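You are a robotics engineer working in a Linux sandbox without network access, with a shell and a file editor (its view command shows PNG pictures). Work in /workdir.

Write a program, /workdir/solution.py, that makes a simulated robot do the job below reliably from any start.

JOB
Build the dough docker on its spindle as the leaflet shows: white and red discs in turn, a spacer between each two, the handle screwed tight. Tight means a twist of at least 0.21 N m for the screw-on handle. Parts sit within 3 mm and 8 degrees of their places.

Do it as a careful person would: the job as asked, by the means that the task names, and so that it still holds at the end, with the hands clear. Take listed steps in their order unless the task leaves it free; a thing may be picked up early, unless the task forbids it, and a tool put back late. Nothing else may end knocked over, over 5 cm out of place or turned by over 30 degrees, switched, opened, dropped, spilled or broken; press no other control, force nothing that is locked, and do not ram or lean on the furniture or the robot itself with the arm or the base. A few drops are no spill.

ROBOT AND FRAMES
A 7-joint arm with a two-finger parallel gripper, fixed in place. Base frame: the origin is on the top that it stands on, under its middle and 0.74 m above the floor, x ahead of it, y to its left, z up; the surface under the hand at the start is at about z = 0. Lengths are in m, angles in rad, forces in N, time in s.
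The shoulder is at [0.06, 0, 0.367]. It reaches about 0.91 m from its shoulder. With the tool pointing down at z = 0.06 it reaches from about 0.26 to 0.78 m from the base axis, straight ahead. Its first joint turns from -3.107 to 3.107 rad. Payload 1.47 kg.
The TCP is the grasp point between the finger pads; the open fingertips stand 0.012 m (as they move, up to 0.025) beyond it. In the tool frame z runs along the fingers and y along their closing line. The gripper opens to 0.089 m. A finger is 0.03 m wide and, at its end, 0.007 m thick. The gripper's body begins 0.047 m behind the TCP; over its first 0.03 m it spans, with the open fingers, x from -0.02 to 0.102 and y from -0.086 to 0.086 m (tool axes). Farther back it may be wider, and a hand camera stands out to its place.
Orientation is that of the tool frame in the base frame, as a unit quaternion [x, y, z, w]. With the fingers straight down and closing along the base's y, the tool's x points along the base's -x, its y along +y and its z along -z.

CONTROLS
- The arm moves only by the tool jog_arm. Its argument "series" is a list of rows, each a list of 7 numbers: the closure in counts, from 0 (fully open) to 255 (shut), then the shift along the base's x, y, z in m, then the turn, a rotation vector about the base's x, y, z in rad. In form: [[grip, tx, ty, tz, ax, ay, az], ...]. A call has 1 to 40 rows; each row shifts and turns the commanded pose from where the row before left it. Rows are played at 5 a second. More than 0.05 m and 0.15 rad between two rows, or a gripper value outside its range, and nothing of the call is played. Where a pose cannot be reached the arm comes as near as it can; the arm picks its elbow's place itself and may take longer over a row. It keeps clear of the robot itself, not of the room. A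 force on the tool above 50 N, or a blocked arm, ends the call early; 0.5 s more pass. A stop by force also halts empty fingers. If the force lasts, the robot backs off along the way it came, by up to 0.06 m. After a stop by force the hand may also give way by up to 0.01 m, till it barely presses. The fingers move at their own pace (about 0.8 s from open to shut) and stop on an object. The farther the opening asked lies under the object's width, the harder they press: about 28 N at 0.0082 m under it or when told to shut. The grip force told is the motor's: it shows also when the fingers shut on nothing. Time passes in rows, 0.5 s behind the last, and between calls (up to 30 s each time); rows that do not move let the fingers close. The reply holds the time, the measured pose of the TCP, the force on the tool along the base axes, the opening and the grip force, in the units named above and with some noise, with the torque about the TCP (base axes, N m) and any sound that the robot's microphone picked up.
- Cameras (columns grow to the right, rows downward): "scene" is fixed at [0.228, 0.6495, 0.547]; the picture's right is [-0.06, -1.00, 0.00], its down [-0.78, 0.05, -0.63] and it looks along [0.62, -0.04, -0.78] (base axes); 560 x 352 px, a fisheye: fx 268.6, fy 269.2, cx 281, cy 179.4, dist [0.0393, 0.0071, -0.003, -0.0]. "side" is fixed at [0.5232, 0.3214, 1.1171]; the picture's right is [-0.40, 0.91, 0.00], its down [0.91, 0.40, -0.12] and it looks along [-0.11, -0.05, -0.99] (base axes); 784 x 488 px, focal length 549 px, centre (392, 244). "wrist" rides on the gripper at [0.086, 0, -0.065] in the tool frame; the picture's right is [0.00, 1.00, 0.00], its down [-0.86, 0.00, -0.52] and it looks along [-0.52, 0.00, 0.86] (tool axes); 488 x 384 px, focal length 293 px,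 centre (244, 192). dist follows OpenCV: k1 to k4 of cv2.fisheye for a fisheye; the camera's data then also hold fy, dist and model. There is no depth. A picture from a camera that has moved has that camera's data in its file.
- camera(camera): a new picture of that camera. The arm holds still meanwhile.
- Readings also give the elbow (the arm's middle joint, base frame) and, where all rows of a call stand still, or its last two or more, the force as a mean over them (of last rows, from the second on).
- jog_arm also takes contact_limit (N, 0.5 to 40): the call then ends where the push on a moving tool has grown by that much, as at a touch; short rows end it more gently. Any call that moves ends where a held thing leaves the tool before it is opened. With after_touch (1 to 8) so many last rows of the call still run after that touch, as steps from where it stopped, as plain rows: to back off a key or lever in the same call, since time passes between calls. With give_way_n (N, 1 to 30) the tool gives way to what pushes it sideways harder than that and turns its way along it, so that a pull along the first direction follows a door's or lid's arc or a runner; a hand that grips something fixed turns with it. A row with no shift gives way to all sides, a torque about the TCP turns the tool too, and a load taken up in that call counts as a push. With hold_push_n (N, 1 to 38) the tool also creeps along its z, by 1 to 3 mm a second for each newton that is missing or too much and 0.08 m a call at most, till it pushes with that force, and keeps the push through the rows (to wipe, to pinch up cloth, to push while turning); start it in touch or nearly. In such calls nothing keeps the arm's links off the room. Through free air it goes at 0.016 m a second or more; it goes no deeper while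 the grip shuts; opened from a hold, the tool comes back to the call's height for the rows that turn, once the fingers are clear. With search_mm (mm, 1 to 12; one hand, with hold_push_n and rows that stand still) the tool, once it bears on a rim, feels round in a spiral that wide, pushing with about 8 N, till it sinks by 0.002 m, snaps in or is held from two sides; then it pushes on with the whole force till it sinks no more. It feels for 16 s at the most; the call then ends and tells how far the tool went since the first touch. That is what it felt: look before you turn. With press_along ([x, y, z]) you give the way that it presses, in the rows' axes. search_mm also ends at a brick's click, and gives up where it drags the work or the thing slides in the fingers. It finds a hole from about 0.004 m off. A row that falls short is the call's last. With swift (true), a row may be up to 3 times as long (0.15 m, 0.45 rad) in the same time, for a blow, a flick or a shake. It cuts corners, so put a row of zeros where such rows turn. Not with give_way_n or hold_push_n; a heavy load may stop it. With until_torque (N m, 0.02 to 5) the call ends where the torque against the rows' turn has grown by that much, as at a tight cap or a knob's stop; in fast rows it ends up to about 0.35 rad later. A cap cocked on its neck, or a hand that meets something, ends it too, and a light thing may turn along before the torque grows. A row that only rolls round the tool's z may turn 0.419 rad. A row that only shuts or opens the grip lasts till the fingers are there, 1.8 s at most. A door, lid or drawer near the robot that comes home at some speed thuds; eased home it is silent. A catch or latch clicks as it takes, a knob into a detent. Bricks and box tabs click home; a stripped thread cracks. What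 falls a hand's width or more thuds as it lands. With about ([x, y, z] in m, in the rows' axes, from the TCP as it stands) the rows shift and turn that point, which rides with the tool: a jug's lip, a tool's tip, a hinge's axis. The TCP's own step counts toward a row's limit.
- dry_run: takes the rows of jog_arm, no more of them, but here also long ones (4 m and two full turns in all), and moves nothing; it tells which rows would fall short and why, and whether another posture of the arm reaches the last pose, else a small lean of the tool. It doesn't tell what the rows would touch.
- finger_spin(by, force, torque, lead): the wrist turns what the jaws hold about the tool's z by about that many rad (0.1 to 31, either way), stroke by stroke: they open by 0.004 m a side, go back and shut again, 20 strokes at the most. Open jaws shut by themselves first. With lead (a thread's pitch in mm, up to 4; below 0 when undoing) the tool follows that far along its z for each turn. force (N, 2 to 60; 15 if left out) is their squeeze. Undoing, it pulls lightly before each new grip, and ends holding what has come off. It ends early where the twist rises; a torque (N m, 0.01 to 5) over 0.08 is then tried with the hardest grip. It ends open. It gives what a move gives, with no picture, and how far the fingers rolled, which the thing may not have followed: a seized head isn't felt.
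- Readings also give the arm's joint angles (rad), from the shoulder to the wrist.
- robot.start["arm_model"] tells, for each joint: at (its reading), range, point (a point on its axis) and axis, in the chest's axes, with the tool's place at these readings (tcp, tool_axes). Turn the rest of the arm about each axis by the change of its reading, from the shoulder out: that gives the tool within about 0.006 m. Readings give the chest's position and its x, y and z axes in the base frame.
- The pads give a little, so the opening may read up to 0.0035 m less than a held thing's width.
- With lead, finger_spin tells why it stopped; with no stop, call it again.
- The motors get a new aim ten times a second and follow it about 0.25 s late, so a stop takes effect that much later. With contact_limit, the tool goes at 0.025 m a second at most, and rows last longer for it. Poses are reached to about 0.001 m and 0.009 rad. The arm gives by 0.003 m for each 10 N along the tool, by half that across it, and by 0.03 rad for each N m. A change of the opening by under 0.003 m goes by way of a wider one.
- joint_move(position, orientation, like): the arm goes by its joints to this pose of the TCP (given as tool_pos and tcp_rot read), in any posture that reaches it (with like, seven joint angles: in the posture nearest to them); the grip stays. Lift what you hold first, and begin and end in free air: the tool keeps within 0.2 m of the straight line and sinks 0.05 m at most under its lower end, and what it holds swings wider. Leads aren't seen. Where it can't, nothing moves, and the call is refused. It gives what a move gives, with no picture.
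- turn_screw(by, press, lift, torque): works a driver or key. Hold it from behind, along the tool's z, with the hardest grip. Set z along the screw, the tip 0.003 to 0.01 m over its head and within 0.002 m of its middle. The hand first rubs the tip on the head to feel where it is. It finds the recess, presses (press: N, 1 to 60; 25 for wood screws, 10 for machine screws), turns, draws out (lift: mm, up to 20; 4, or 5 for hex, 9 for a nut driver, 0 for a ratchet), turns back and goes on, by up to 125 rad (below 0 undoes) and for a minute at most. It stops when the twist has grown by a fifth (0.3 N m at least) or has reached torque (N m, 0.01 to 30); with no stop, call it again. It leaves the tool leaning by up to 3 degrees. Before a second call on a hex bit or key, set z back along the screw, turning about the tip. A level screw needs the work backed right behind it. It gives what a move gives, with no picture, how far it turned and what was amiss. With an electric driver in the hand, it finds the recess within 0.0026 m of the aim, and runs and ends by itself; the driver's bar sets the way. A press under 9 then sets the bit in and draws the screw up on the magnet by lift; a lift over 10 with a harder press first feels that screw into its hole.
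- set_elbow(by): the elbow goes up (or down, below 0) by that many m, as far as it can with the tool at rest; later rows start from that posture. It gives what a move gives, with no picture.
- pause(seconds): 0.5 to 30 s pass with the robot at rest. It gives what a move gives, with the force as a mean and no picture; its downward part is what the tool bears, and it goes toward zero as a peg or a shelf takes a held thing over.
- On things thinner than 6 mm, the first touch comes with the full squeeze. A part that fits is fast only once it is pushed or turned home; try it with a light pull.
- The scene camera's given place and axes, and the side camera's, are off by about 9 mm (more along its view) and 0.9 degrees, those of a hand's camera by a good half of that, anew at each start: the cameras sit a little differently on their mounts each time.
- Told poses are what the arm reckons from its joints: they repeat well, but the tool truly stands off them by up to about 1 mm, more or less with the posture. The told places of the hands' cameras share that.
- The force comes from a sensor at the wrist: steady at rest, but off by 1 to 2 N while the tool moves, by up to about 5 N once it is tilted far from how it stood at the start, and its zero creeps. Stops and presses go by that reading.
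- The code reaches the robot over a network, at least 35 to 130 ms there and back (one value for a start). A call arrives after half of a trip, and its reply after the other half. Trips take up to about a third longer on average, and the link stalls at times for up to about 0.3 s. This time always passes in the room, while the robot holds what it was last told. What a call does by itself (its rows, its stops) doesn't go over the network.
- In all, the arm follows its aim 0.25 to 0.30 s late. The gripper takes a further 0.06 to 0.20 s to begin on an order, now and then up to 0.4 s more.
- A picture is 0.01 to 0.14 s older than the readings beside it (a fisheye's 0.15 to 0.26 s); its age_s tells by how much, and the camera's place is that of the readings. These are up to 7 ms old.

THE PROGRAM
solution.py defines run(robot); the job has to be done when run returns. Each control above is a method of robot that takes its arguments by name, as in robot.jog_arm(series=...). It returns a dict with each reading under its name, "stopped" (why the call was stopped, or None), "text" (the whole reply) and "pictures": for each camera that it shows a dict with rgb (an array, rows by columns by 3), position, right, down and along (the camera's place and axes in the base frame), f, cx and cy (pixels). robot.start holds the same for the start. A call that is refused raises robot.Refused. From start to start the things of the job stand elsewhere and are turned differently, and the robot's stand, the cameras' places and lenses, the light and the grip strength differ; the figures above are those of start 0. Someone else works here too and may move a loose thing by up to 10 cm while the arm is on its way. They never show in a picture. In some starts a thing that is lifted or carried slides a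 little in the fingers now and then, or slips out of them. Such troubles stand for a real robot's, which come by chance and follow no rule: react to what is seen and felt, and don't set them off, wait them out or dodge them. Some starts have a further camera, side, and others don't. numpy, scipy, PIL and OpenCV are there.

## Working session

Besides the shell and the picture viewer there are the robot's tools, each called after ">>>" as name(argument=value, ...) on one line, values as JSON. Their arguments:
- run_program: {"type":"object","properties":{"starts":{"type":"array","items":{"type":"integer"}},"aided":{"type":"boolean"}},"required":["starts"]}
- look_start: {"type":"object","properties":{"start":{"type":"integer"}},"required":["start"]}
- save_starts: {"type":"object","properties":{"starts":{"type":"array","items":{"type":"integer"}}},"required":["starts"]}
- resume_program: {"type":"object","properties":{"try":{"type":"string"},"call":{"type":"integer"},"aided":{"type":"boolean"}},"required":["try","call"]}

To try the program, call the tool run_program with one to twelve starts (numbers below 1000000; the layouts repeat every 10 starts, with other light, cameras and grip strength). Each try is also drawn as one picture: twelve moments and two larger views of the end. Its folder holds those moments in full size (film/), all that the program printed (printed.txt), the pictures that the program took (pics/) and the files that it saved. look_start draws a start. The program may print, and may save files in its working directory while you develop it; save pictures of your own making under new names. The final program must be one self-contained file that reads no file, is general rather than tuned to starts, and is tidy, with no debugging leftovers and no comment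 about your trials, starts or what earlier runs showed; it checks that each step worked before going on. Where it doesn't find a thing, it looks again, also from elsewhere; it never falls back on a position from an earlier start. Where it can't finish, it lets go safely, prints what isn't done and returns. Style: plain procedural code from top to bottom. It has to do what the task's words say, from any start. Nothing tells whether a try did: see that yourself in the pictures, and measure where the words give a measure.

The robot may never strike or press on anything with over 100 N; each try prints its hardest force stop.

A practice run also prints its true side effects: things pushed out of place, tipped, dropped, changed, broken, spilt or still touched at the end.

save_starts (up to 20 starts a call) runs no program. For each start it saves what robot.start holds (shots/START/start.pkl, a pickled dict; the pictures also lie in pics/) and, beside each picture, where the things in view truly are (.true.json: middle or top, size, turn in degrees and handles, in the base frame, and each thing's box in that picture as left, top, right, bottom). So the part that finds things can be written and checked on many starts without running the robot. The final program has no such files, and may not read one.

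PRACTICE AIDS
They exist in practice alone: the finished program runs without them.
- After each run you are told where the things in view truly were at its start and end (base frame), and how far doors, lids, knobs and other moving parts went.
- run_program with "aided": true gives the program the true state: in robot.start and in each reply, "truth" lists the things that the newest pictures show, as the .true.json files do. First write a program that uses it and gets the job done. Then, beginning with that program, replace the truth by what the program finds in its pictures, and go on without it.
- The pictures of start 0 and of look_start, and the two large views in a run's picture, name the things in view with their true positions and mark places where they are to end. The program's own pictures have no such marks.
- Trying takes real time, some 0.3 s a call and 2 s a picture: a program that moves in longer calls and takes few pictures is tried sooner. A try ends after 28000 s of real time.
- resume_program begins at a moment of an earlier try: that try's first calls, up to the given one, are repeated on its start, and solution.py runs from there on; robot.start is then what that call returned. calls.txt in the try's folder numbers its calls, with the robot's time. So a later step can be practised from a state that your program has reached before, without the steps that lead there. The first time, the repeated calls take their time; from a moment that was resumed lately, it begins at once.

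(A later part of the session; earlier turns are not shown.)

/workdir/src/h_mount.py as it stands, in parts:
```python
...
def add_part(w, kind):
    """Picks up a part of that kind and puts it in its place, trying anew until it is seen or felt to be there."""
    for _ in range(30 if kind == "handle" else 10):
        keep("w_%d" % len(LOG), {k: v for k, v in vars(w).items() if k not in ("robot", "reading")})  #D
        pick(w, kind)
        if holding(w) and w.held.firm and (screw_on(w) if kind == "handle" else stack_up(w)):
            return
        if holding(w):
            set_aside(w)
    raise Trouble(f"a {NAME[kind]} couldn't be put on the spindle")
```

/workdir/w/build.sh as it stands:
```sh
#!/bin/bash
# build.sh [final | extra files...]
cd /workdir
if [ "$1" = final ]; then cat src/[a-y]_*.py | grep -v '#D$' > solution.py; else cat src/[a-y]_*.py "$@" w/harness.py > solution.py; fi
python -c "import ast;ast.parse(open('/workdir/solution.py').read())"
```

>>> run_program(starts=[20010,20012,20014,20018,20019], aided=true)

```text
start 20010: the program ran to its end; ended at 761 s after 343 calls; force stops 0; side effects: none; picture: runs/028_start20010/film.png
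truly, at the start (base frame, m): pin disc middle [0.312, 0.36, 0.006], turned -101.0 degrees; spacer ring middle [0.213, 0.181, 0.005], turned -119.0 degrees; pin disc middle [0.506, 0.317, 0.006], turned -117.0 degrees; spacer ring middle [0.165, 0.123, 0.005], turned -118.0 degrees; pin disc middle [0.621, 0.335, 0.006], turned -93.0 degrees; spacer ring middle [0.262, 0.125, 0.005], turned -102.0 degrees; pin disc middle [0.484, 0.432, 0.006], turned -72.0 degrees; spacer ring middle [0.318, 0.09, 0.005], turned -153.0 degrees; pin disc middle [0.567, 0.526, 0.006], turned -49.0 degrees; spacer ring middle [0.37, -0.019, 0.005], turned -158.0 degrees; pin disc middle [0.7, 0.42, 0.006], turned -9.0 degrees; screw-on handle middle [0.274, -0.107, 0.039], turned -102.0 degrees; docker spindle middle [0.396, 0.212, 0.12], turned -135.0 degrees; leaflet middle [0.657, 0.131, 0.133], turned -132.0 degrees; granite holder middle [0.396, 0.212, 0.028], turned -135.0 degrees
truly, at the end (base frame, m): pin disc middle [0.396, 0.212, 0.183], turned 133.0 degrees; spacer ring middle [0.395, 0.212, 0.15], turned -118.0 degrees; pin disc middle [0.396, 0.212, 0.205], turned -47.0 degrees; spacer ring middle [0.396, 0.212, 0.194], turned -97.0 degrees; pin disc middle [0.396, 0.212, 0.139], turned 133.0 degrees; spacer ring middle [0.396, 0.212, 0.172], turned -84.0 degrees; pin disc middle [0.396, 0.212, 0.161], turned 42.0 degrees; spacer ring middle [0.396, 0.211, 0.106], turned -122.0 degrees; pin disc middle [0.396, 0.212, 0.095], turned -48.0 degrees; spacer ring middle [0.396, 0.212, 0.128], turned -91.0 degrees; pin disc middle [0.396, 0.212, 0.117], turned 43.0 degrees; screw-on handle middle [0.396, 0.212, 0.249], turned -112.0 degrees; docker spindle middle [0.396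, 0.212, 0.12], turned -136.0 degrees; granite holder middle [0.396, 0.212, 0.028], turned -135.0 degrees; leaflet middle [0.657, 0.131, 0.133], turned -132.0 degrees
Done: all discs and spacers are on the spindle and the handle is tight.
calls 343 real s 1125 clock 760.5

start 20012: the program ran to its end; ended at 862 s after 400 calls; force stops 0; side effects: none; picture: runs/028_start20012/film.png
truly, at the start (base frame, m): pin disc middle [0.4, -0.381, 0.006], turned 150.0 degrees; spacer ring middle [0.286, -0.304, 0.005], turned 148.0 degrees; pin disc middle [0.281, -0.544, 0.006], turned 153.0 degrees; spacer ring middle [0.175, -0.179, 0.005], turned 113.0 degrees; pin disc middle [0.326, -0.627, 0.006], turned 161.0 degrees; spacer ring middle [-0.028, -0.238, 0.005], turned 140.0 degrees; pin disc middle [0.353, -0.479, 0.006], turned 171.0 degrees; spacer ring middle [0.164, -0.257, 0.005], turned 112.0 degrees; pin disc middle [0.521, -0.514, 0.006], turned -172.0 degrees; spacer ring middle [0.011, -0.322, 0.005], turned 167.0 degrees; pin disc middle [0.338, -0.757, 0.006], turned -98.0 degrees; screw-on handle middle [-0.085, -0.31, 0.039], turned 103.0 degrees; docker spindle middle [0.212, -0.396, 0.12], turned 135.0 degrees; granite holder middle [0.212, -0.396, 0.028], turned 135.0 degrees; leaflet middle [-0.02, -0.606, 0.133], turned 126.0 degrees
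truly, at the end (base frame, m): pin disc middle [0.212, -0.396, 0.183], turned 132.0 degrees; spacer ring middle [0.212, -0.396, 0.172], turned 55.0 degrees; pin disc middle [0.212, -0.396, 0.117], turned 134.0 degrees; spacer ring middle [0.212, -0.396, 0.194], turned 120.0 degrees; pin disc middle [0.212, -0.396, 0.139], turned 43.0 degrees; spacer ring middle [0.212, -0.396, 0.15], turned -176.0 degrees; pin disc middle [0.212, -0.396, 0.161], turned -47.0 degrees; spacer ring middle [0.212, -0.395, 0.106], turned 89.0 degrees; pin disc middle [0.212, -0.396, 0.095], turned 134.0 degrees; spacer ring middle [0.212, -0.396, 0.128], turned -147.0 degrees; pin disc middle [0.212, -0.396, 0.205], turned -47.0 degrees; screw-on handle middle [0.212, -0.396, 0.249], turned 76.0 degrees; docker spindle middle [0.212, -0.396, 0.12], turned 133.0 degrees; granite holder middle [0.212, -0.396, 0.028], turned 135.0 degrees; leaflet middle [-0.02, -0.606, 0.133], turned 126.0 degrees
Done: all discs and spacers are on the spindle and the handle is tight.
calls 400 real s 1093 clock 861.9

start 20014: the program ran to its end; ended at 656 s after 292 calls; force stops 0; side effects: none; picture: runs/028_start20014/film.png
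truly, at the start (base frame, m): pin disc middle [0.377, 0.367, 0.006], turned 128.0 degrees; spacer ring middle [0.37, 0.479, 0.005], turned 94.0 degrees; pin disc middle [0.24, 0.283, 0.006], turned 128.0 degrees; spacer ring middle [0.265, 0.585, 0.005], turned 102.0 degrees; pin disc middle [0.185, 0.179, 0.006], turned 124.0 degrees; spacer ring middle [0.253, 0.671, 0.005], turned 73.0 degrees; pin disc middle [0.372, 0.178, 0.006], turned -175.0 degrees; spacer ring middle [0.161, 0.554, 0.005], turned 130.0 degrees; pin disc middle [0.287, 0.087, 0.006], turned -163.0 degrees; spacer ring middle [0.182, 0.645, 0.005], turned 114.0 degrees; pin disc middle [0.178, 0.053, 0.006], turned -146.0 degrees; screw-on handle middle [0.07, 0.689, 0.039], turned 80.0 degrees; docker spindle middle [0.22, 0.42, 0.12], turned 90.0 degrees; granite holder middle [0.22, 0.42, 0.028], turned 90.0 degrees; leaflet middle [-0.051, 0.443, 0.133], turned 81.0 degrees
truly, at the end (base frame, m): pin disc middle [0.22, 0.419, 0.095], turned 179.0 degrees; spacer ring middle [0.22, 0.42, 0.15], turned 140.0 degrees; pin disc middle [0.22, 0.419, 0.117], turned 0.0 degrees; spacer ring middle [0.22, 0.42, 0.128], turned 170.0 degrees; pin disc middle [0.22, 0.42, 0.183], turned 179.0 degrees; spacer ring middle [0.221, 0.42, 0.106], turned 50.0 degrees; pin disc middle [0.22, 0.419, 0.161], turned 179.0 degrees; spacer ring middle [0.22, 0.419, 0.194], turned 103.0 degrees; pin disc middle [0.22, 0.42, 0.139], turned -90.0 degrees; spacer ring middle [0.22, 0.42, 0.172], turned 155.0 degrees; pin disc middle [0.22, 0.419, 0.205], turned -91.0 degrees; screw-on handle middle [0.22, 0.42, 0.249], turned 23.0 degrees; docker spindle middle [0.22, 0.42, 0.12], turned 90.0 degrees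; granite holder middle [0.22, 0.42, 0.028], turned 90.0 degrees; leaflet middle [-0.051, 0.443, 0.133], turned 81.0 degrees
Done: all discs and spacers are on the spindle and the handle is tight.
calls 292 real s 926 clock 655.4

start 20018: the program ran to its end; ended at 302 s after 160 calls; force stops 0; side effects: none; picture: runs/028_start20018/film.png
truly, at the start (base frame, m): pin disc middle [0.583, -0.002, 0.006], turned 152.0 degrees; spacer ring middle [0.308, -0.027, 0.005], turned 170.0 degrees; pin disc middle [0.57, -0.109, 0.006], turned -168.0 degrees; spacer ring middle [0.251, -0.007, 0.005], turned 149.0 degrees; pin disc middle [0.667, -0.211, 0.006], turned -133.0 degrees; spacer ring middle [0.227, -0.072, 0.005], turned -141.0 degrees; pin disc middle [0.687, 0.02, 0.006], turned -98.0 degrees; spacer ring middle [0.309, -0.211, 0.005], turned -180.0 degrees; pin disc middle [0.78, 0.023, 0.006], turned -109.0 degrees; spacer ring middle [0.24, -0.135, 0.005], turned 178.0 degrees; pin disc middle [0.768, -0.109, 0.006], turned -65.0 degrees; screw-on handle middle [0.112, -0.268, 0.039], turned 169.0 degrees; leaflet middle [0.512, -0.41, 0.133], turned -172.0 degrees; docker spindle middle [0.43, -0.13, 0.12], turned -180.0 degrees; corn starch tin middle [0.03, -0.47, 0.064], turned 170.0 degrees
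truly, at the end (base frame, m): pin disc middle [0.544, -0.037, 0.006], turned -67.0 degrees; spacer ring middle [0.308, -0.027, 0.005], turned 170.0 degrees; pin disc middle [0.573, -0.111, 0.006], turned -171.0 degrees; spacer ring middle [0.251, -0.007, 0.005], turned 149.0 degrees; pin disc middle [0.569, -0.193, 0.006], turned -62.0 degrees; spacer ring middle [0.227, -0.072, 0.005], turned -141.0 degrees; pin disc middle [0.687, 0.02, 0.006], turned -99.0 degrees; spacer ring middle [0.309, -0.211, 0.005], turned -180.0 degrees; pin disc middle [0.536, -0.122, 0.011], turned 33.0 degrees; spacer ring middle [0.24, -0.135, 0.005], turned 178.0 degrees; pin disc middle [0.768, -0.109, 0.006], turned -65.0 degrees; screw-on handle middle [0.112, -0.268, 0.039], turned 169.0 degrees; docker spindle middle [0.43, -0.13, 0.12], turned -180.0 degrees; granite holder middle [0.43, -0.13, 0.028], turned -180.0 degrees; leaflet middle [0.512, -0.41, 0.133], turned -172.0 degrees
Not done: a white disc couldn't be put on the spindle. Still to go on: white disc, spacer, red disc, spacer, white disc, spacer, red disc, spacer, white disc, spacer, red disc, handle.
calls 160 real s 281 clock 301.9

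start 20019: the program ran to its end; ended at 932 s after 426 calls; force stops 0; side effects: none; picture: runs/028_start20019/film.png
truly, at the start (base frame, m): pin disc middle [0.288, 0.27, 0.006], turned 97.0 degrees; spacer ring middle [0.4, 0.495, 0.005], turned 56.0 degrees; pin disc middle [0.123, 0.27, 0.006], turned 114.0 degrees; spacer ring middle [0.348, 0.625, 0.005], turned 94.0 degrees; pin disc middle [0.175, 0.175, 0.006], turned 136.0 degrees; spacer ring middle [0.345, 0.723, 0.005], turned 101.0 degrees; pin disc middle [0.387, 0.188, 0.006], turned -168.0 degrees; spacer ring middle [0.098, 0.436, 0.005], turned 87.0 degrees; pin disc middle [0.271, 0.113, 0.006], turned 153.0 degrees; spacer ring middle [0.219, 0.586, 0.005], turned 96.0 degrees; pin disc middle [0.155, 0.084, 0.006], turned -177.0 degrees; screw-on handle middle [0.18, 0.709, 0.039], turned 117.0 degrees; docker spindle middle [0.22, 0.42, 0.12], turned 90.0 degrees
truly, at the end (base frame, m): pin disc middle [0.22, 0.42, 0.095], turned 89.0 degrees; spacer ring middle [0.22, 0.42, 0.128], turned 99.0 degrees; pin disc middle [0.22, 0.42, 0.205], turned -91.0 degrees; spacer ring middle [0.22, 0.42, 0.106], turned 137.0 degrees; pin disc middle [0.22, 0.42, 0.183], turned 179.0 degrees; spacer ring middle [0.22, 0.42, 0.194], turned 96.0 degrees; pin disc middle [0.22, 0.42, 0.117], turned 89.0 degrees; spacer ring middle [0.22, 0.42, 0.15], turned 177.0 degrees; pin disc middle [0.22, 0.42, 0.139], turned 178.0 degrees; spacer ring middle [0.22, 0.42, 0.172], turned 100.0 degrees; pin disc middle [0.22, 0.42, 0.161], turned 179.0 degrees; screw-on handle middle [0.22, 0.42, 0.249], turned -148.0 degrees; docker spindle middle [0.22, 0.42, 0.12], turned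 89.0 degrees; granite holder middle [0.22, 0.42, 0.028], turned 90.0 degrees; leaflet middle [-0.052, 0.471, 0.133], turned 89.0 degrees
Done: all discs and spacers are on the spindle and the handle is tight.
calls 426 real s 1244 clock 932.1
```

```bash
cd /workdir; grep -c DROPPED runs/028_*/dbg.txt; cut -c1-200 runs/028_start20018/dbg.txt
```

```text
runs/028_start20010/dbg.txt:6
runs/028_start20012/dbg.txt:10
runs/028_start20014/dbg.txt:4
runs/028_start20018/dbg.txt:9
runs/028_start20019/dbg.txt:9
[19] mount [ -0.1903  -0.8718 -10.5912   2.3987   0.9227  -2.3699] sightings 33 misfit [0.1076 0.541 ]
[19] mount [ -0.2242  -0.7172 -10.9437   2.7947   0.9384  -2.2809] sightings 33 misfit [0.1079 0.438 ]
[19] spindle [ 0.429  -0.1297 -0.0001] -0.008291588035598846 leaflet [ 0.5    -0.3136  4.8433]
[19] parts [('red', [0.568, -0.109]), ('han', [0.111, -0.268]), ('spa', [0.24, -0.134]), ('spa', [0.226, -0.072]), ('spa', [0.25, -0.007]), ('spa', [0.307, -0.211]), ('spa', [0.308, -0.027]), ('whi', 
[20] pick white [ 0.6649 -0.2115  0.006 ] twist -0.15 tilt 0.00 room 0.030 cost 0.00
[24]   at grip: off [ 0.1501 -0.1226 -0.7297] [0.0, -0.1, 0.0]
[25]   closed 0.0568 [0.3, -0.2, 2.3]
[26]   route [[0.55, -0.17, 0.11], [0.55, -0.17, 0.28]] room 0.029
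[28]   DROPPED 1 white [ 0.5466 -0.1706  0.2773]
[29]   LOST white [ 0.5466 -0.1706  0.2773]
[32] pick white [ 0.5815 -0.0026  0.006 ] twist -0.20 tilt 0.00 room 0.031 cost 0.00
[36]   at grip: off [ 0.6054 -0.8498  0.279 ] [0.0, -0.1, 0.3]
[37]   closed 0.0564 [-0.4, -0.2, 2.7]
[38]   route [[0.51, -0.08, 0.11], [0.51, -0.08, 0.28]] room 0.028
[40]   DROPPED 2 white [ 0.5103 -0.0772  0.1084]
[41]   LOST white [ 0.5103 -0.0772  0.1084]
[42] pick white [0.7786 0.0224 0.006 ] twist 0.42 tilt 0.10 room 0.038 cost 0.11
[46]   at grip: off [-0.612  -0.3144 -0.2289] [0.3, 0.1, 0.0]
[47]   closed 0.0564 [0.1, -0.1, 0.5]
[48]   route [[0.55, -0.1, 0.11], [0.55, -0.1, 0.28]] room 0.028
[50]   DROPPED 3 white [ 0.6952 -0.0368  0.1093]
[51]   LOST white [ 0.6951 -0.0368  0.1093]
[54] pick white [ 0.7275 -0.009   0.006 ] twist -0.33 tilt 0.00 room 0.013 cost 0.05
[58]   at grip: off [ 0.7188 -0.1392  0.0155] [0.0, 0.2, -0.1]
[59]   closed 0.0564 [0.0, 0.0, 0.1]
[60]   route [[0.54, -0.11, 0.11], [0.54, -0.11, 0.28]] room 0.028
[62]   DROPPED 4 white [ 0.43   -0.1294  0.2778]
[63]   LOST white [ 0.43   -0.1294  0.2778]
[65]   stack [-0.6577 -0.4462  0.7654] score 0.19 share 1.00
[67]   stack [-0.4829 -0.5518  0.3853] score 0.19 share 1.00
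[69]   stack [-0.1391  0.7998  1.0897] score 0.18 share 1.00
[72]   TAKE BACK 0.0472
[77] pick white [ 0.5485 -0.1524  0.006 ] twist 0.81 tilt -0.36 room 0.002 cost 3.04
[81]   at grip: off [-0.3126  0.1868 -0.082 ] [0.1, -0.1, 0.1]
[82]   closed 0.0581 [0.1, -0.2, 0.6]
[83]   set aside at [ 0.6248 -0.1996  0.0247]
[83]   route [] room 0.060
[85]    ! jog_arm [0.6249, -0.2, 0.0266] 0.0581 [0.3, -0.3, 0.6] ['stopped in row 3: the force on the tool changed by as much as was asked; the commanded pose now lies on the ro']
[89] pick white [ 0.626 -0.199  0.006] twist -0.03 tilt 0.00 room 0.039 cost 0.00
[93]   at grip: off [ 0.2399 -0.0308  0.2344] [0.1, -0.1, -0.2]
[94]   closed 0.0568 [0.0, -0.1, 0.2]
[95]   route [[0.53, -0.16, 0.11], [0.53, -0.16, 0.28]] room 0.028
[97]   DROPPED 5 white [ 0.5277 -0.164   0.1758]
[98]   LOST white [ 0.5277 -0.164   0.1758]
[101] pick white [ 0.6095 -0.1052  0.006 ] twist 0.50 tilt 0.00 room 0.008 cost 0.18
[103]   REFIT 0.36
[105]   at grip: off [ 0.4626 -0.4076 -0.4841] [0.0, -0.2, -0.1]
[106]   closed 0.0564 [0.2, -0.2, 0.2]
[107]   route [[0.55, -0.12, 0.11], [0.55, -0.12, 0.28]] room 0.029
[109]   DROPPED 6 white [ 0.5064 -0.1261  0.2774]
[110]   LOST white [ 0.5065 -0.1261  0.2774]
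[111] pick white [ 0.5586 -0.0261  0.006 ] twist 0.87 tilt 0.00 room 0.014 cost 0.02
[115]   at grip: off [-0.024  -0.2772  0.0625] [0.0, -0.4, -0.3]
[116]   closed 0.0564 [0.1, -0.4, -0.2]
[117]   route [[0.52, -0.07, 0.11], [0.52, -0.07, 0.28]] room 0.028
[119]   DROPPED 7 white [ 0.4735 -0.1036  0.278 ]
[120]   LOST white [ 0.4735 -0.1036  0.278 ]
[122]   stack [ 0.2669  1.0754 -1.2978] score 0.20 share 1.00
[124]   stack [-0.6515 -0.6714  0.6387] score 0.19 share 1.00
[126]   stack [-0.0452  0.8504  0.8302] score 0.20 share 1.00
[129]   TAKE BACK 0.0479
[135]    ! jog_arm [0.5441, -0.1578, 0.0383] 0.0 [-0.1, -0.5, 0.8] ['stopped in row 3: the force on the tool changed by as much as was asked; the commanded pose now lies on the ro']
[135]   DRAG white [ 0.5425 -0.1579  0.006 ] [ 0.03  -0.052  0.   ] touch [1.1405 0.0649 1.9307] stopped in row 3: the force on the tool changed by as much as was asked; the commanded pose now lies on
[136]   dragged [ 30.8405 -51.6351  -0.8693] [-0.7, 0.9, 4.9] None
[140] pick white [ 0.5681 -0.2012  0.006 ] twist -0.51 tilt 0.00 room 0.016 cost 0.01
[144]   at grip: off [-0.1657 -0.0478 -0.5646] [0.1, -0.4, 0.0]
[145]   closed 0.0564 [0.0, -0.3, 0.1]
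[146]   route [[0.52, -0.18, 0.11], [0.52, -0.18, 0.28]] room 0.026
[148]   DROPPED 8 white [ 0.5196 -0.175   0.1072]
[149]   LOST white [ 0.5196 -0.175   0.1072]
[150] pick white [ 0.5486 -0.0286  0.006 ] twist 1.22 tilt 0.00 room 0.022 cost 0.02
[154]   at grip: off [-0.2231  0.2293  0.094 ] [0.2, -0.3, 0.0]
[155]   closed 0.0568 [0.1, -0.3, 0.5]
[156]   route [[0.51, -0.07, 0.11], [0.51, -0.07, 0.28]] room 0.028
[158]   DROPPED 9 white [ 0.5089 -0.0705  0.1416]
[159]   LOST white [ 0.5089 -0.0705  0.1416]
```

View /workdir/runs/028_start20018/film.png

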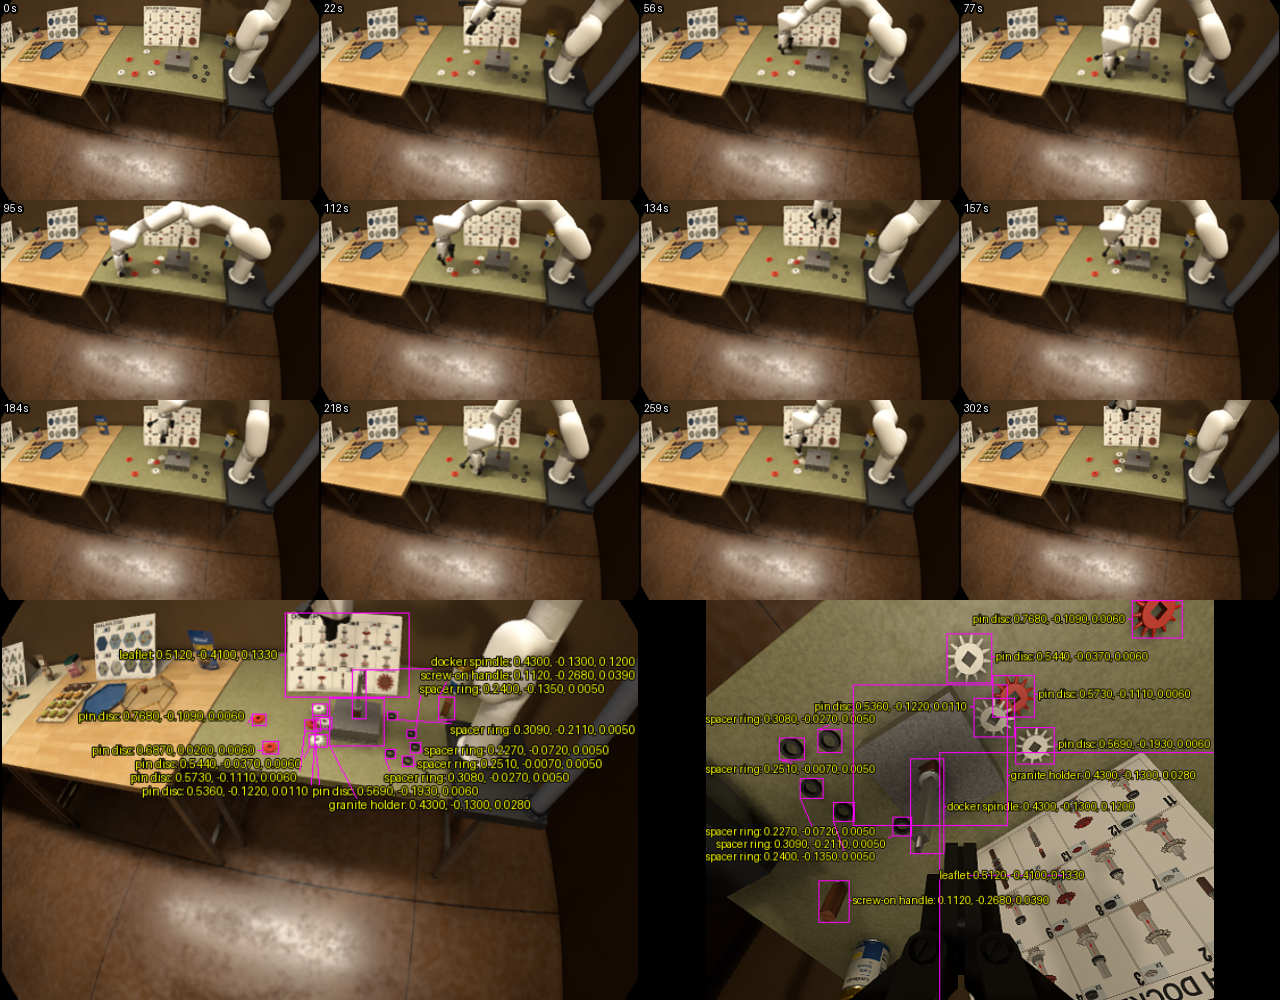

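```bash
cd /workdir && sed -i 's/for _ in range(30 if kind == "handle" else 10):/for _ in range(30):/' src/h_mount.py && grep -n "range(30)" src/h_mount.py && w/build.sh final && python w/lint.py; grep -n "dbg\|keep(\|truth\|#D\|open(" solution.py; python -m pyflakes solution.py 2>&1 | head; cp solution.py w/final_v2.py; md5sum solution.py; sed -n '/^def measure_held/,/^def measure_spindle/p' solution.py
```

```text
233:    for _ in range(30):
1500 lines; over 120: 0 max 120
python3.13: No module named pyflakes
c1655a5188d8d96640a63291567a77f5  solution.py
def measure_held(w, view):
    """Checks in the picture where the part sits in the fingers, and finds it anew if it has slid."""
    held, frame = w.held, view.tool[1]
    p, axes = compose(view.tool, held.pose)
    long, ring = held.kind == "handle", held.kind == "spacer"
    spread = [0.0007 if long else 0.0002, 0.0005, 0.00005, 0.002, 0.002, 0.01]
    found = best_fit(view, [Record(kind=held.kind, pose=(p + aside * frame[:, 0], axes))
                            for aside in ((-0.001, 0, 0.001) if long else (0,))], spread, (3, 2, 1.5), frame)
    leans = (0,) if long else (0, -0.17, 0.17)
    guesses = [Record(kind=held.kind, pose=(p + along * frame[:, 2], turn(frame @ [roll, pitch, 0]) @ axes))
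               for along in (0, -0.003, 0.003) for pitch in leans for roll in ((0,) if ring else leans)]
    spread = {"handle": [0.0003, 0.0005, 0.003, 0.002, 0.003, 0.01],
              "spacer": [0.0005, 0.0005, 0.003, 0.002, 0.05, 0.01],
              "white": [0.0005, 0.0005, 0.003, 0.05, 0.05, 0.03],
              "red": [0.0005, 0.0005, 0.003, 0.05, 0.05, 0.03]}[held.kind]
    slid = best_fit(view, guesses, spread, (5, 4, 3, 2, 1.5), frame)
    if slid.score > found.score + (0.15 if near(slid.pose, (p, axes), 0.002 if long else 0.0015, 0.05) else 0.03):
        found = slid
    held.pose = compose(inverse(view.tool), found.pose)
    held.firm &= found.score > (0.35 if long else 0.5)


def measure_spindle(w, view, least):
```

```bash
cd /workdir && python - <<'E'
import dis, builtins, types, importlib.util
spec = importlib.util.spec_from_file_location("s", "solution.py"); m = importlib.util.module_from_spec(spec); spec.loader.exec_module(m)
used=set()
def walk(c):
    for i in dis.get_instructions(c):
        if i.opname in ("LOAD_GLOBAL","LOAD_NAME"): used.add(i.argval)
    for k in c.co_consts:
        if isinstance(k, types.CodeType): walk(k)
walk(compile(open("solution.py").read(),"s","exec"))
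print("undefined:", [n for n in used if n not in vars(m) and not hasattr(builtins,n)])
print("unused:", [n for n in vars(m) if n not in used and not n.startswith("__")])
E
rm -rf __pycache__
```

```text
undefined: []
unused: ['run']
```

>>> run_program(starts=[30010,30121,30232,30343,30454,30565,30676,30787,30898,30909], aided=false)

```text
start 30010: the program ran to its end; ended at 627 s after 260 calls; force stops 0; side effects: none; picture: runs/029_start30010/film.png
truly, at the start (base frame, m): pin disc middle [0.312, 0.36, 0.006], turned -101.0 degrees; spacer ring middle [0.213, 0.181, 0.005], turned -119.0 degrees; pin disc middle [0.506, 0.317, 0.006], turned -117.0 degrees; spacer ring middle [0.165, 0.123, 0.005], turned -118.0 degrees; pin disc middle [0.621, 0.335, 0.006], turned -93.0 degrees; spacer ring middle [0.262, 0.125, 0.005], turned -102.0 degrees; pin disc middle [0.484, 0.432, 0.006], turned -72.0 degrees; spacer ring middle [0.318, 0.09, 0.005], turned -153.0 degrees; pin disc middle [0.567, 0.526, 0.006], turned -49.0 degrees; spacer ring middle [0.37, -0.019, 0.005], turned -158.0 degrees; pin disc middle [0.7, 0.42, 0.006], turned -9.0 degrees; screw-on handle middle [0.274, -0.107, 0.039], turned -102.0 degrees; docker spindle middle [0.396, 0.212, 0.12], turned -135.0 degrees
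truly, at the end (base frame, m): pin disc middle [0.395, 0.212, 0.139], turned 45.0 degrees; spacer ring middle [0.396, 0.212, 0.15], turned -118.0 degrees; pin disc middle [0.396, 0.212, 0.161], turned -46.0 degrees; spacer ring middle [0.395, 0.212, 0.194], turned -95.0 degrees; pin disc middle [0.395, 0.212, 0.095], turned -136.0 degrees; pin disc middle [0.395, 0.212, 0.117], turned 135.0 degrees; spacer ring middle [0.395, 0.212, 0.106], turned -122.0 degrees; pin disc middle [0.396, 0.212, 0.183], turned -46.0 degrees; spacer ring middle [0.395, 0.212, 0.128], turned -90.0 degrees; pin disc middle [0.396, 0.212, 0.205], turned 44.0 degrees; screw-on handle middle [0.396, 0.212, 0.249], turned -87.0 degrees; docker spindle middle [0.396, 0.212, 0.12], turned -135.0 degrees; granite holder middle [0.396, 0.212, 0.028], turned -135.0 degrees; leaflet middle [0.657, 0.131, 0.133], turned -132.0 degrees
Done: all discs and spacers are on the spindle and the handle is tight.

start 30121: the program ran to its end; ended at 625 s after 254 calls; force stops 0; side effects: none; picture: runs/029_start30121/film.png
truly, at the start (base frame, m): pin disc middle [0.36, -0.349, 0.006], turned 155.0 degrees; spacer ring middle [0.186, -0.24, 0.005], turned 168.0 degrees; pin disc middle [0.331, -0.494, 0.006], turned 137.0 degrees; spacer ring middle [0.159, -0.149, 0.005], turned 114.0 degrees; pin disc middle [0.28, -0.604, 0.006], turned 152.0 degrees; spacer ring middle [0.245, -0.159, 0.005], turned 106.0 degrees; pin disc middle [0.484, -0.479, 0.006], turned -148.0 degrees; spacer ring middle [0.085, -0.335, 0.005], turned 153.0 degrees; pin disc middle [0.374, -0.576, 0.006], turned -120.0 degrees; spacer ring middle [0.0, -0.267, 0.005], turned 160.0 degrees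; pin disc middle [0.389, -0.733, 0.006], turned -81.0 degrees; screw-on handle middle [-0.002, -0.363, 0.039], turned 168.0 degrees
truly, at the end (base frame, m): pin disc middle [0.212, -0.396, 0.139], turned -136.0 degrees; spacer ring middle [0.212, -0.395, 0.106], turned 164.0 degrees; pin disc middle [0.212, -0.396, 0.161], turned 134.0 degrees; spacer ring middle [0.212, -0.395, 0.194], turned -50.0 degrees; pin disc middle [0.212, -0.396, 0.183], turned 44.0 degrees; spacer ring middle [0.212, -0.396, 0.172], turned 150.0 degrees; pin disc middle [0.212, -0.396, 0.117], turned -136.0 degrees; spacer ring middle [0.212, -0.396, 0.15], turned -71.0 degrees; pin disc middle [0.212, -0.396, 0.095], turned -135.0 degrees; spacer ring middle [0.212, -0.395, 0.128], turned -127.0 degrees; pin disc middle [0.212, -0.396, 0.205], turned -47.0 degrees; screw-on handle middle [0.212, -0.396, 0.249], turned 160.0 degrees; docker spindle middle [0.212, -0.396, 0.12], turned 134.0 degrees; granite holder middle [0.212, -0.396, 0.028], turned 135.0 degrees; leaflet middle [-0.067, -0.54, 0.133], turned 137.0 degrees
Done: all discs and spacers are on the spindle and the handle is tight.

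start 30232: the program ran to its end; ended at 575 s after 239 calls; force stops 0; side effects: none; picture: runs/029_start30232/film.png
truly, at the start (base frame, m): pin disc middle [0.4, -0.381, 0.006], turned 150.0 degrees; spacer ring middle [0.286, -0.304, 0.005], turned 148.0 degrees; pin disc middle [0.281, -0.544, 0.006], turned 153.0 degrees; spacer ring middle [0.175, -0.179, 0.005], turned 113.0 degrees; pin disc middle [0.326, -0.627, 0.006], turned 161.0 degrees; spacer ring middle [-0.028, -0.238, 0.005], turned 140.0 degrees; pin disc middle [0.353, -0.479, 0.006], turned 171.0 degrees; spacer ring middle [0.164, -0.257, 0.005], turned 112.0 degrees; pin disc middle [0.521, -0.514, 0.006], turned -172.0 degrees; spacer ring middle [0.011, -0.322, 0.005], turned 167.0 degrees; pin disc middle [0.338, -0.757, 0.006], turned -98.0 degrees; screw-on handle middle [-0.085, -0.31, 0.039], turned 103.0 degrees
truly, at the end (base frame, m): pin disc middle [0.212, -0.396, 0.139], turned 133.0 degrees; spacer ring middle [0.212, -0.396, 0.172], turned 50.0 degrees; pin disc middle [0.212, -0.396, 0.117], turned 134.0 degrees; spacer ring middle [0.212, -0.396, 0.194], turned 131.0 degrees; pin disc middle [0.212, -0.396, 0.095], turned 132.0 degrees; spacer ring middle [0.212, -0.396, 0.15], turned -177.0 degrees; pin disc middle [0.212, -0.396, 0.161], turned 43.0 degrees; spacer ring middle [0.212, -0.397, 0.128], turned 89.0 degrees; pin disc middle [0.212, -0.396, 0.183], turned 133.0 degrees; spacer ring middle [0.212, -0.396, 0.106], turned -151.0 degrees; pin disc middle [0.212, -0.396, 0.205], turned -137.0 degrees; screw-on handle middle [0.212, -0.396, 0.249], turned 87.0 degrees; docker spindle middle [0.212, -0.396, 0.12], turned 134.0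 degrees; granite holder middle [0.212, -0.396, 0.028], turned 135.0 degrees; leaflet middle [-0.02, -0.606, 0.133], turned 126.0 degrees
Done: all discs and spacers are on the spindle and the handle is tight.

start 30343: the program ran to its end; ended at 562 s after 225 calls; force stops 0; side effects: none; picture: runs/029_start30343/film.png
truly, at the start (base frame, m): pin disc middle [0.407, -0.392, 0.006], turned 145.0 degrees; spacer ring middle [0.283, -0.246, 0.005], turned 159.0 degrees; pin disc middle [0.331, -0.5, 0.006], turned 135.0 degrees; spacer ring middle [0.211, -0.148, 0.005], turned 108.0 degrees; pin disc middle [0.354, -0.601, 0.006], turned -179.0 degrees; spacer ring middle [0.138, -0.199, 0.005], turned 153.0 degrees; pin disc middle [0.491, -0.441, 0.006], turned -155.0 degrees; spacer ring middle [0.133, -0.295, 0.005], turned 133.0 degrees; pin disc middle [0.535, -0.562, 0.006], turned -101.0 degrees; spacer ring middle [0.032, -0.313, 0.005], turned 171.0 degrees; pin disc middle [0.446, -0.654, 0.006], turned -90.0 degrees; screw-on handle middle [-0.063, -0.295, 0.039], turned 103.0 degrees; docker spindle middle [0.212, -0.396, 0.12], turned 135.0 degrees; granite holder middle [0.212, -0.396, 0.028], turned 135.0 degrees
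truly, at the end (base frame, m): pin disc middle [0.212, -0.395, 0.095], turned 134.0 degrees; spacer ring middle [0.213, -0.395, 0.106], turned 154.0 degrees; pin disc middle [0.212, -0.396, 0.117], turned 133.0 degrees; spacer ring middle [0.212, -0.396, 0.194], turned 151.0 degrees; pin disc middle [0.212, -0.396, 0.139], turned 43.0 degrees; spacer ring middle [0.212, -0.396, 0.172], turned -164.0 degrees; pin disc middle [0.212, -0.396, 0.161], turned -137.0 degrees; spacer ring middle [0.212, -0.396, 0.15], turned 108.0 degrees; pin disc middle [0.212, -0.396, 0.183], turned -137.0 degrees; spacer ring middle [0.212, -0.396, 0.128], turned -140.0 degrees; pin disc middle [0.212, -0.396, 0.205], turned -137.0 degrees; screw-on handle middle [0.212, -0.396, 0.249], turned 76.0 degrees; docker spindle middle [0.212, -0.396, 0.12], turned 134.0 degrees; granite holder middle [0.212, -0.396, 0.028], turned 135.0 degrees; leaflet middle [0.119, -0.624, 0.133], turned 143.0 degrees
Done: all discs and spacers are on the spindle and the handle is tight.

start 30454: the program ran to its end; ended at 604 s after 250 calls; force stops 0; side effects: none; picture: runs/029_start30454/film.png
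truly, at the start (base frame, m): pin disc middle [0.377, 0.367, 0.006], turned 128.0 degrees; spacer ring middle [0.37, 0.479, 0.005], turned 94.0 degrees; pin disc middle [0.24, 0.283, 0.006], turned 128.0 degrees; spacer ring middle [0.265, 0.585, 0.005], turned 102.0 degrees; pin disc middle [0.185, 0.179, 0.006], turned 124.0 degrees; spacer ring middle [0.253, 0.671, 0.005], turned 73.0 degrees; pin disc middle [0.372, 0.178, 0.006], turned -175.0 degrees; spacer ring middle [0.161, 0.554, 0.005], turned 130.0 degrees; pin disc middle [0.287, 0.087, 0.006], turned -163.0 degrees; spacer ring middle [0.182, 0.645, 0.005], turned 114.0 degrees; pin disc middle [0.178, 0.053, 0.006], turned -146.0 degrees; screw-on handle middle [0.07, 0.689, 0.039], turned 80.0 degrees; docker spindle middle [0.22, 0.42, 0.12], turned 90.0 degrees; granite holder middle [0.22, 0.42, 0.028], turned 90.0 degrees
truly, at the end (base frame, m): pin disc middle [0.22, 0.42, 0.095], turned 179.0 degrees; spacer ring middle [0.22, 0.42, 0.106], turned 97.0 degrees; pin disc middle [0.22, 0.42, 0.161], turned 179.0 degrees; spacer ring middle [0.22, 0.42, 0.15], turned 147.0 degrees; pin disc middle [0.22, 0.42, 0.183], turned 179.0 degrees; spacer ring middle [0.22, 0.42, 0.172], turned 118.0 degrees; pin disc middle [0.22, 0.42, 0.117], turned -90.0 degrees; spacer ring middle [0.22, 0.42, 0.128], turned 105.0 degrees; pin disc middle [0.22, 0.42, 0.139], turned -89.0 degrees; spacer ring middle [0.22, 0.42, 0.194], turned 126.0 degrees; pin disc middle [0.22, 0.42, 0.205], turned -91.0 degrees; screw-on handle middle [0.22, 0.42, 0.249], turned 56.0 degrees; docker spindle middle [0.22, 0.42, 0.12], turned 89.0 degrees; granite holder middle [0.22, 0.42, 0.028], turned 90.0 degrees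; leaflet middle [-0.051, 0.443, 0.133], turned 81.0 degrees
Done: all discs and spacers are on the spindle and the handle is tight.

start 30565: the program ran to its end; ended at 609 s after 249 calls; force stops 0; side effects: none; picture: runs/029_start30565/film.png
truly, at the start (base frame, m): pin disc middle [0.346, 0.296, 0.006], turned 83.0 degrees; spacer ring middle [0.279, 0.561, 0.005], turned 72.0 degrees; pin disc middle [0.215, 0.277, 0.006], turned 80.0 degrees; spacer ring middle [0.385, 0.595, 0.005], turned 105.0 degrees; pin disc middle [0.163, 0.176, 0.006], turned 130.0 degrees; spacer ring middle [0.316, 0.642, 0.005], turned 112.0 degrees; pin disc middle [0.321, 0.171, 0.006], turned 137.0 degrees; spacer ring middle [0.192, 0.577, 0.005], turned 85.0 degrees; pin disc middle [0.285, 0.043, 0.006], turned 169.0 degrees; spacer ring middle [0.231, 0.665, 0.005], turned 107.0 degrees; pin disc middle [0.164, 0.083, 0.006], turned -180.0 degrees; screw-on handle middle [0.285, 0.757, 0.039], turned 90.0 degrees; docker spindle middle [0.22, 0.42, 0.12], turned 90.0 degrees; granite holder middle [0.22, 0.42, 0.028], turned 90.0 degrees
truly, at the end (base frame, m): pin disc middle [0.22, 0.42, 0.095], turned -92.0 degrees; spacer ring middle [0.22, 0.42, 0.15], turned 139.0 degrees; pin disc middle [0.22, 0.42, 0.117], turned 88.0 degrees; spacer ring middle [0.22, 0.42, 0.194], turned 128.0 degrees; pin disc middle [0.22, 0.42, 0.183], turned 88.0 degrees; spacer ring middle [0.22, 0.419, 0.128], turned -179.0 degrees; pin disc middle [0.22, 0.42, 0.161], turned 178.0 degrees; spacer ring middle [0.22, 0.42, 0.106], turned -48.0 degrees; pin disc middle [0.22, 0.42, 0.139], turned -92.0 degrees; spacer ring middle [0.22, 0.42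, 0.172], turned 126.0 degrees; pin disc middle [0.22, 0.42, 0.205], turned -92.0 degrees; screw-on handle middle [0.22, 0.42, 0.249], turned 111.0 degrees; docker spindle middle [0.22, 0.42, 0.12], turned 88.0 degrees; granite holder middle [0.22, 0.42, 0.028], turned 90.0 degrees; leaflet middle [-0.053, 0.429, 0.133], turned 104.0 degrees
Done: all discs and spacers are on the spindle and the handle is tight.

start 30676: the program ran to its end; ended at 584 s after 243 calls; force stops 0; side effects: none; picture: runs/029_start30676/film.png
truly, at the start (base frame, m): pin disc middle [0.531, 0.01, 0.006], turned -154.0 degrees; spacer ring middle [0.415, 0.021, 0.005], turned 156.0 degrees; pin disc middle [0.586, -0.099, 0.006], turned 173.0 degrees; spacer ring middle [0.291, -0.101, 0.005], turned -180.0 degrees; pin disc middle [0.639, -0.195, 0.006], turned -116.0 degrees; spacer ring middle [0.194, 0.05, 0.005], turned -155.0 degrees; pin disc middle [0.636, 0.016, 0.006], turned -117.0 degrees; spacer ring middle [0.299, -0.188, 0.005], turned -169.0 degrees; pin disc middle [0.736, -0.018, 0.006], turned -81.0 degrees; spacer ring middle [0.218, -0.141, 0.005], turned -173.0 degrees; pin disc middle [0.778, -0.27, 0.006], turned -45.0 degrees; screw-on handle middle [0.127, -0.273, 0.039], turned 179.0 degrees; docker spindle middle [0.43, -0.13, 0.12], turned -180.0 degrees; granite holder middle [0.43, -0.13, 0.028], turned -180.0 degrees; leaflet middle [0.5, -0.376, 0.133], turned 178.0 degrees
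truly, at the end (base frame, m): pin disc middle [0.43, -0.13, 0.139], turned -180.0 degrees; spacer ring middle [0.43, -0.129, 0.106], turned 135.0 degrees; pin disc middle [0.43, -0.13, 0.161], turned 180.0 degrees; spacer ring middle [0.43, -0.13, 0.15], turned -156.0 degrees; pin disc middle [0.43, -0.13, 0.095], turned -90.0 degrees; spacer ring middle [0.43, -0.13, 0.194], turned -161.0 degrees; pin disc middle [0.43, -0.13, 0.117], turned -91.0 degrees; spacer ring middle [0.43, -0.13, 0.128], turned -166.0 degrees; pin disc middle [0.43, -0.13, 0.183], turned -91.0 degrees; spacer ring middle [0.43, -0.13, 0.172], turned -88.0 degrees; pin disc middle [0.43, -0.13, 0.205], turned 0.0 degrees; screw-on handle middle [0.43, -0.13, 0.249], turned -133.0 degrees; docker spindle middle [0.43, -0.13, 0.12], turned 180.0 degrees; granite holder middle [0.43, -0.13, 0.028], turned -180.0 degrees; leaflet middle [0.5, -0.376, 0.133], turned 178.0 degrees
Done: all discs and spacers are on the spindle and the handle is tight.

start 30787: the program ran to its end; ended at 604 s after 255 calls; force stops 0; side effects: none; picture: runs/029_start30787/film.png
truly, at the start (base frame, m): pin disc middle [0.551, -0.265, 0.006], turned 150.0 degrees; spacer ring middle [0.478, -0.114, 0.005], turned 139.0 degrees; pin disc middle [0.411, -0.383, 0.006], turned 159.0 degrees; spacer ring middle [0.361, -0.069, 0.005], turned 100.0 degrees; pin disc middle [0.46, -0.493, 0.006], turned 169.0 degrees; spacer ring middle [0.244, 0.017, 0.005], turned 118.0 degrees; pin disc middle [0.583, -0.373, 0.006], turned 175.0 degrees; spacer ring middle [0.301, -0.134, 0.005], turned 102.0 degrees; pin disc middle [0.675, -0.466, 0.006], turned -150.0 degrees; spacer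 ring middle [0.262, -0.06, 0.005], turned 151.0 degrees; pin disc middle [0.488, -0.594, 0.006], turned -139.0 degrees; screw-on handle middle [0.162, -0.193, 0.039], turned 140.0 degrees; docker spindle middle [0.353, -0.255, 0.12], turned 135.0 degrees; granite holder middle [0.353, -0.255, 0.028], turned 135.0 degrees; leaflet middle [0.108, -0.414, 0.133], turned 120.0 degrees
truly, at the end (base frame, m): pin disc middle [0.353, -0.254, 0.139], turned 133.0 degrees; spacer ring middle [0.354, -0.254, 0.15], turned 180.0 degrees; pin disc middle [0.353, -0.254, 0.161], turned -48.0 degrees; spacer ring middle [0.353, -0.255, 0.106], turned 75.0 degrees; pin disc middle [0.353, -0.254, 0.095], turned 134.0 degrees; spacer ring middle [0.354, -0.255, 0.194], turned -152.0 degrees; pin disc middle [0.353, -0.255, 0.117], turned -47.0 degrees; spacer ring middle [0.353, -0.255, 0.128], turned 81.0 degrees; pin disc middle [0.354, -0.255, 0.183], turned -136.0 degrees; spacer ring middle [0.353, -0.254, 0.172], turned 103.0 degrees; pin disc middle [0.354, -0.255, 0.205], turned -136.0 degrees; screw-on handle middle [0.354, -0.255, 0.249], turned 71.0 degrees; docker spindle middle [0.354, -0.255, 0.12], turned 134.0 degrees; granite holder middle [0.353, -0.255, 0.028], turned 135.0 degrees; leaflet middle [0.108, -0.414, 0.133], turned 120.0 degrees
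Done: all discs and spacers are on the spindle and the handle is tight.

start 30898: the program ran to its end; ended at 545 s after 233 calls; force stops 0; side effects: none; picture: runs/029_start30898/film.png
truly, at the start (base frame, m): pin disc middle [0.583, -0.002, 0.006], turned 152.0 degrees; spacer ring middle [0.308, -0.027, 0.005], turned 170.0 degrees; pin disc middle [0.57, -0.109, 0.006], turned -168.0 degrees; spacer ring middle [0.251, -0.007, 0.005], turned 149.0 degrees; pin disc middle [0.667, -0.211, 0.006], turned -133.0 degrees; spacer ring middle [0.227, -0.072, 0.005], turned -141.0 degrees; pin disc middle [0.687, 0.02, 0.006], turned -98.0 degrees; spacer ring middle [0.309, -0.211, 0.005], turned -180.0 degrees; pin disc middle [0.78, 0.023, 0.006], turned -109.0 degrees; spacer ring middle [0.24, -0.135, 0.005], turned 178.0 degrees; pin disc middle [0.768, -0.109, 0.006], turned -65.0 degrees; screw-on handle middle [0.112, -0.268, 0.039], turned 169.0 degrees; leaflet middle [0.512, -0.41, 0.133], turned -172.0 degrees; docker spindle middle [0.43, -0.13, 0.12], turned -180.0 degrees; granite holder middle [0.43, -0.13, 0.028], turned -180.0 degrees
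truly, at the end (base frame, m): pin disc middle [0.43, -0.13, 0.139], turned 179.0 degrees; spacer ring middle [0.43, -0.129, 0.15], turned -143.0 degrees; pin disc middle [0.43, -0.13, 0.161], turned 179.0 degrees; spacer ring middle [0.43, -0.13, 0.172], turned -166.0 degrees; pin disc middle [0.43, -0.13, 0.095], turned -91.0 degrees; spacer ring middle [0.43, -0.13, 0.194], turned -96.0 degrees; pin disc middle [0.43, -0.13, 0.117], turned -91.0 degrees; spacer ring middle [0.43, -0.13, 0.106], turned -156.0 degrees; pin disc middle [0.43, -0.13, 0.183], turned 179.0 degrees; spacer ring middle [0.43, -0.13, 0.128], turned -137.0 degrees; pin disc middle [0.43, -0.13, 0.205], turned -91.0 degrees; screw-on handle middle [0.43, -0.13, 0.249], turned -119.0 degrees; docker spindle middle [0.43, -0.13, 0.12], turned 179.0 degrees; granite holder middle [0.43, -0.13, 0.028], turned -180.0 degrees; leaflet middle [0.512, -0.41, 0.133], turned -172.0 degrees
Done: all discs and spacers are on the spindle and the handle is tight.

start 30909: the program ran to its end; ended at 611 s after 263 calls; force stops 0; side effects: none; picture: runs/029_start30909/film.png
truly, at the start (base frame, m): pin disc middle [0.288, 0.27, 0.006], turned 97.0 degrees; spacer ring middle [0.4, 0.495, 0.005], turned 56.0 degrees; pin disc middle [0.123, 0.27, 0.006], turned 114.0 degrees; spacer ring middle [0.348, 0.625, 0.005], turned 94.0 degrees; pin disc middle [0.175, 0.175, 0.006], turned 136.0 degrees; spacer ring middle [0.345, 0.723, 0.005], turned 101.0 degrees; pin disc middle [0.387, 0.188, 0.006], turned -168.0 degrees; spacer ring middle [0.098, 0.436, 0.005], turned 87.0 degrees; pin disc middle [0.271, 0.113, 0.006], turned 153.0 degrees; spacer ring middle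 [0.219, 0.586, 0.005], turned 96.0 degrees; pin disc middle [0.155, 0.084, 0.006], turned -177.0 degrees; screw-on handle middle [0.18, 0.709, 0.039], turned 117.0 degrees; docker spindle middle [0.22, 0.42, 0.12], turned 90.0 degrees; granite holder middle [0.22, 0.42, 0.028], turned 90.0 degrees
truly, at the end (base frame, m): pin disc middle [0.22, 0.42, 0.095], turned 88.0 degrees; spacer ring middle [0.22, 0.42, 0.128], turned 97.0 degrees; pin disc middle [0.22, 0.42, 0.161], turned 176.0 degrees; spacer ring middle [0.22, 0.42, 0.194], turned 85.0 degrees; pin disc middle [0.22, 0.42, 0.183], turned 177.0 degrees; spacer ring middle [0.221, 0.42, 0.172], turned 128.0 degrees; pin disc middle [0.22, 0.42, 0.117], turned 177.0 degrees; spacer ring middle [0.22, 0.42, 0.15], turned 174.0 degrees; pin disc middle [0.22, 0.42, 0.139], turned 177.0 degrees; spacer ring middle [0.22, 0.42, 0.106], turned 65.0 degrees; pin disc middle [0.22, 0.42, 0.205], turned -93.0 degrees; screw-on handle middle [0.22, 0.42, 0.249], turned 33.0 degrees; docker spindle middle [0.22, 0.42, 0.12], turned 87.0 degrees; granite holder middle [0.22, 0.42, 0.028], turned 90.0 degrees; leaflet middle [-0.052, 0.471, 0.133], turned 89.0 degrees
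Done: all discs and spacers are on the spindle and the handle is tight.
```

```bash
cd /workdir; md5sum solution.py w/final_v2.py; cat w/seq.py; python w/seq.py 029; ls runs/029_start30010; ls runs/029_start30010/film; for d in runs/029_*; do cat $d/printed.txt; done | sort | uniq -c; tail -12 runs/029_start30010/calls.txt; grep -h -A0 "finger_spin" runs/028_*/dbg.txt | cut -c1-420 | tail -8
```

```text
c1655a5188d8d96640a63291567a77f5  solution.py
c1655a5188d8d96640a63291567a77f5  w/final_v2.py
import sys, glob, re
code = dict(jog_arm="j", camera="C", dry_run="d", joint_move="M", finger_spin="S", pause="p")
for d in sorted(glob.glob(f"runs/{sys.argv[1]}_*")):
    s = "".join(code.get(l.split()[3], "?") for l in open(d + "/calls.txt") if len(l.split()) > 3)
    out = []
    for m in re.finditer(r"d+[^d]*", s):
        seg = re.sub(r"j?M$", "", m.group())
        seg = re.sub("^d+", "d", seg)
        if seg in ("djCjjjjjCjjjjjjC", "djCjjjjjCjjpjSjSjSjjjj", "djCjjjjjjpjj"): continue
        out.append(f"{m.start()+1}:{seg}")
    print(d, " ".join(out))
runs/029_start30010 87:djCjjjjjCjjpjj 221:djC 238:djCjjjjjCjjpjjSjSjSjjjj
runs/029_start30121 24:djCjjjjj 32:djC 149:djCjjjjjCjjjjjjCjC
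runs/029_start30232 
runs/029_start30343 
runs/029_start30454 198:djCjjjjjpjCjC
runs/029_start30565 
runs/029_start30676 20:djCjjjjj 28:djC 195:djCjjjjjpjC
runs/029_start30787 38:djCjjjjjCjjjpjjpjjjjjC
runs/029_start30898 54:djCjjj 60:djC 111:djCjjjjjCjjjpjjjjjC
runs/029_start30909 38:djCjjjjp 162:djCjjjjjCjjjjjjCjMjC
calls.txt
film
film.png
pics
printed.txt
solution.py
00_0s.png
01_29s.png
02_69s.png
03_95s.png
04_124s.png
05_156s.png
06_185s.png
07_233s.png
08_290s.png
09_367s.png
10_432s.png
11_627s.png
     10 Done: all discs and spacers are on the spindle and the handle is tight.
249 435.6 s pause
250 453.6 s jog_arm
251 454.5 s jog_arm
252 518.5 s finger_spin
253 519.5 s jog_arm
254 579.5 s finger_spin
255 580.5 s jog_arm
256 620.7 s finger_spin
257 621.8 s jog_arm
258 623.4 s jog_arm
259 625.4 s jog_arm
260 626.6 s jog_arm
--
[288]    ! finger_spin [0.2201, 0.4203, 0.2711] 0.0392 [-0.3, -0.6, -0.6] ['fingers rolled: 4.049', 'strokes: 4', 'stopped: the twist at the wrist rose to the torque asked for']
--
[418]    ! finger_spin [0.2204, 0.4209, 0.2751] 0.0392 [0.0, -0.7, 0.2] ['fingers rolled: 18.675', 'strokes: 7']
--
[420]    ! finger_spin [0.22, 0.4198, 0.2717] 0.04 [-0.1, -0.6, 0.3] ['fingers rolled: 15.708', 'strokes: 6']
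--
[422]    ! finger_spin [0.2197, 0.4206, 0.2704] 0.0392 [-0.1, -0.8, 0.2] ['fingers rolled: 4.154', 'strokes: 4', 'stopped: the twist at the wrist rose to the torque asked for']
```

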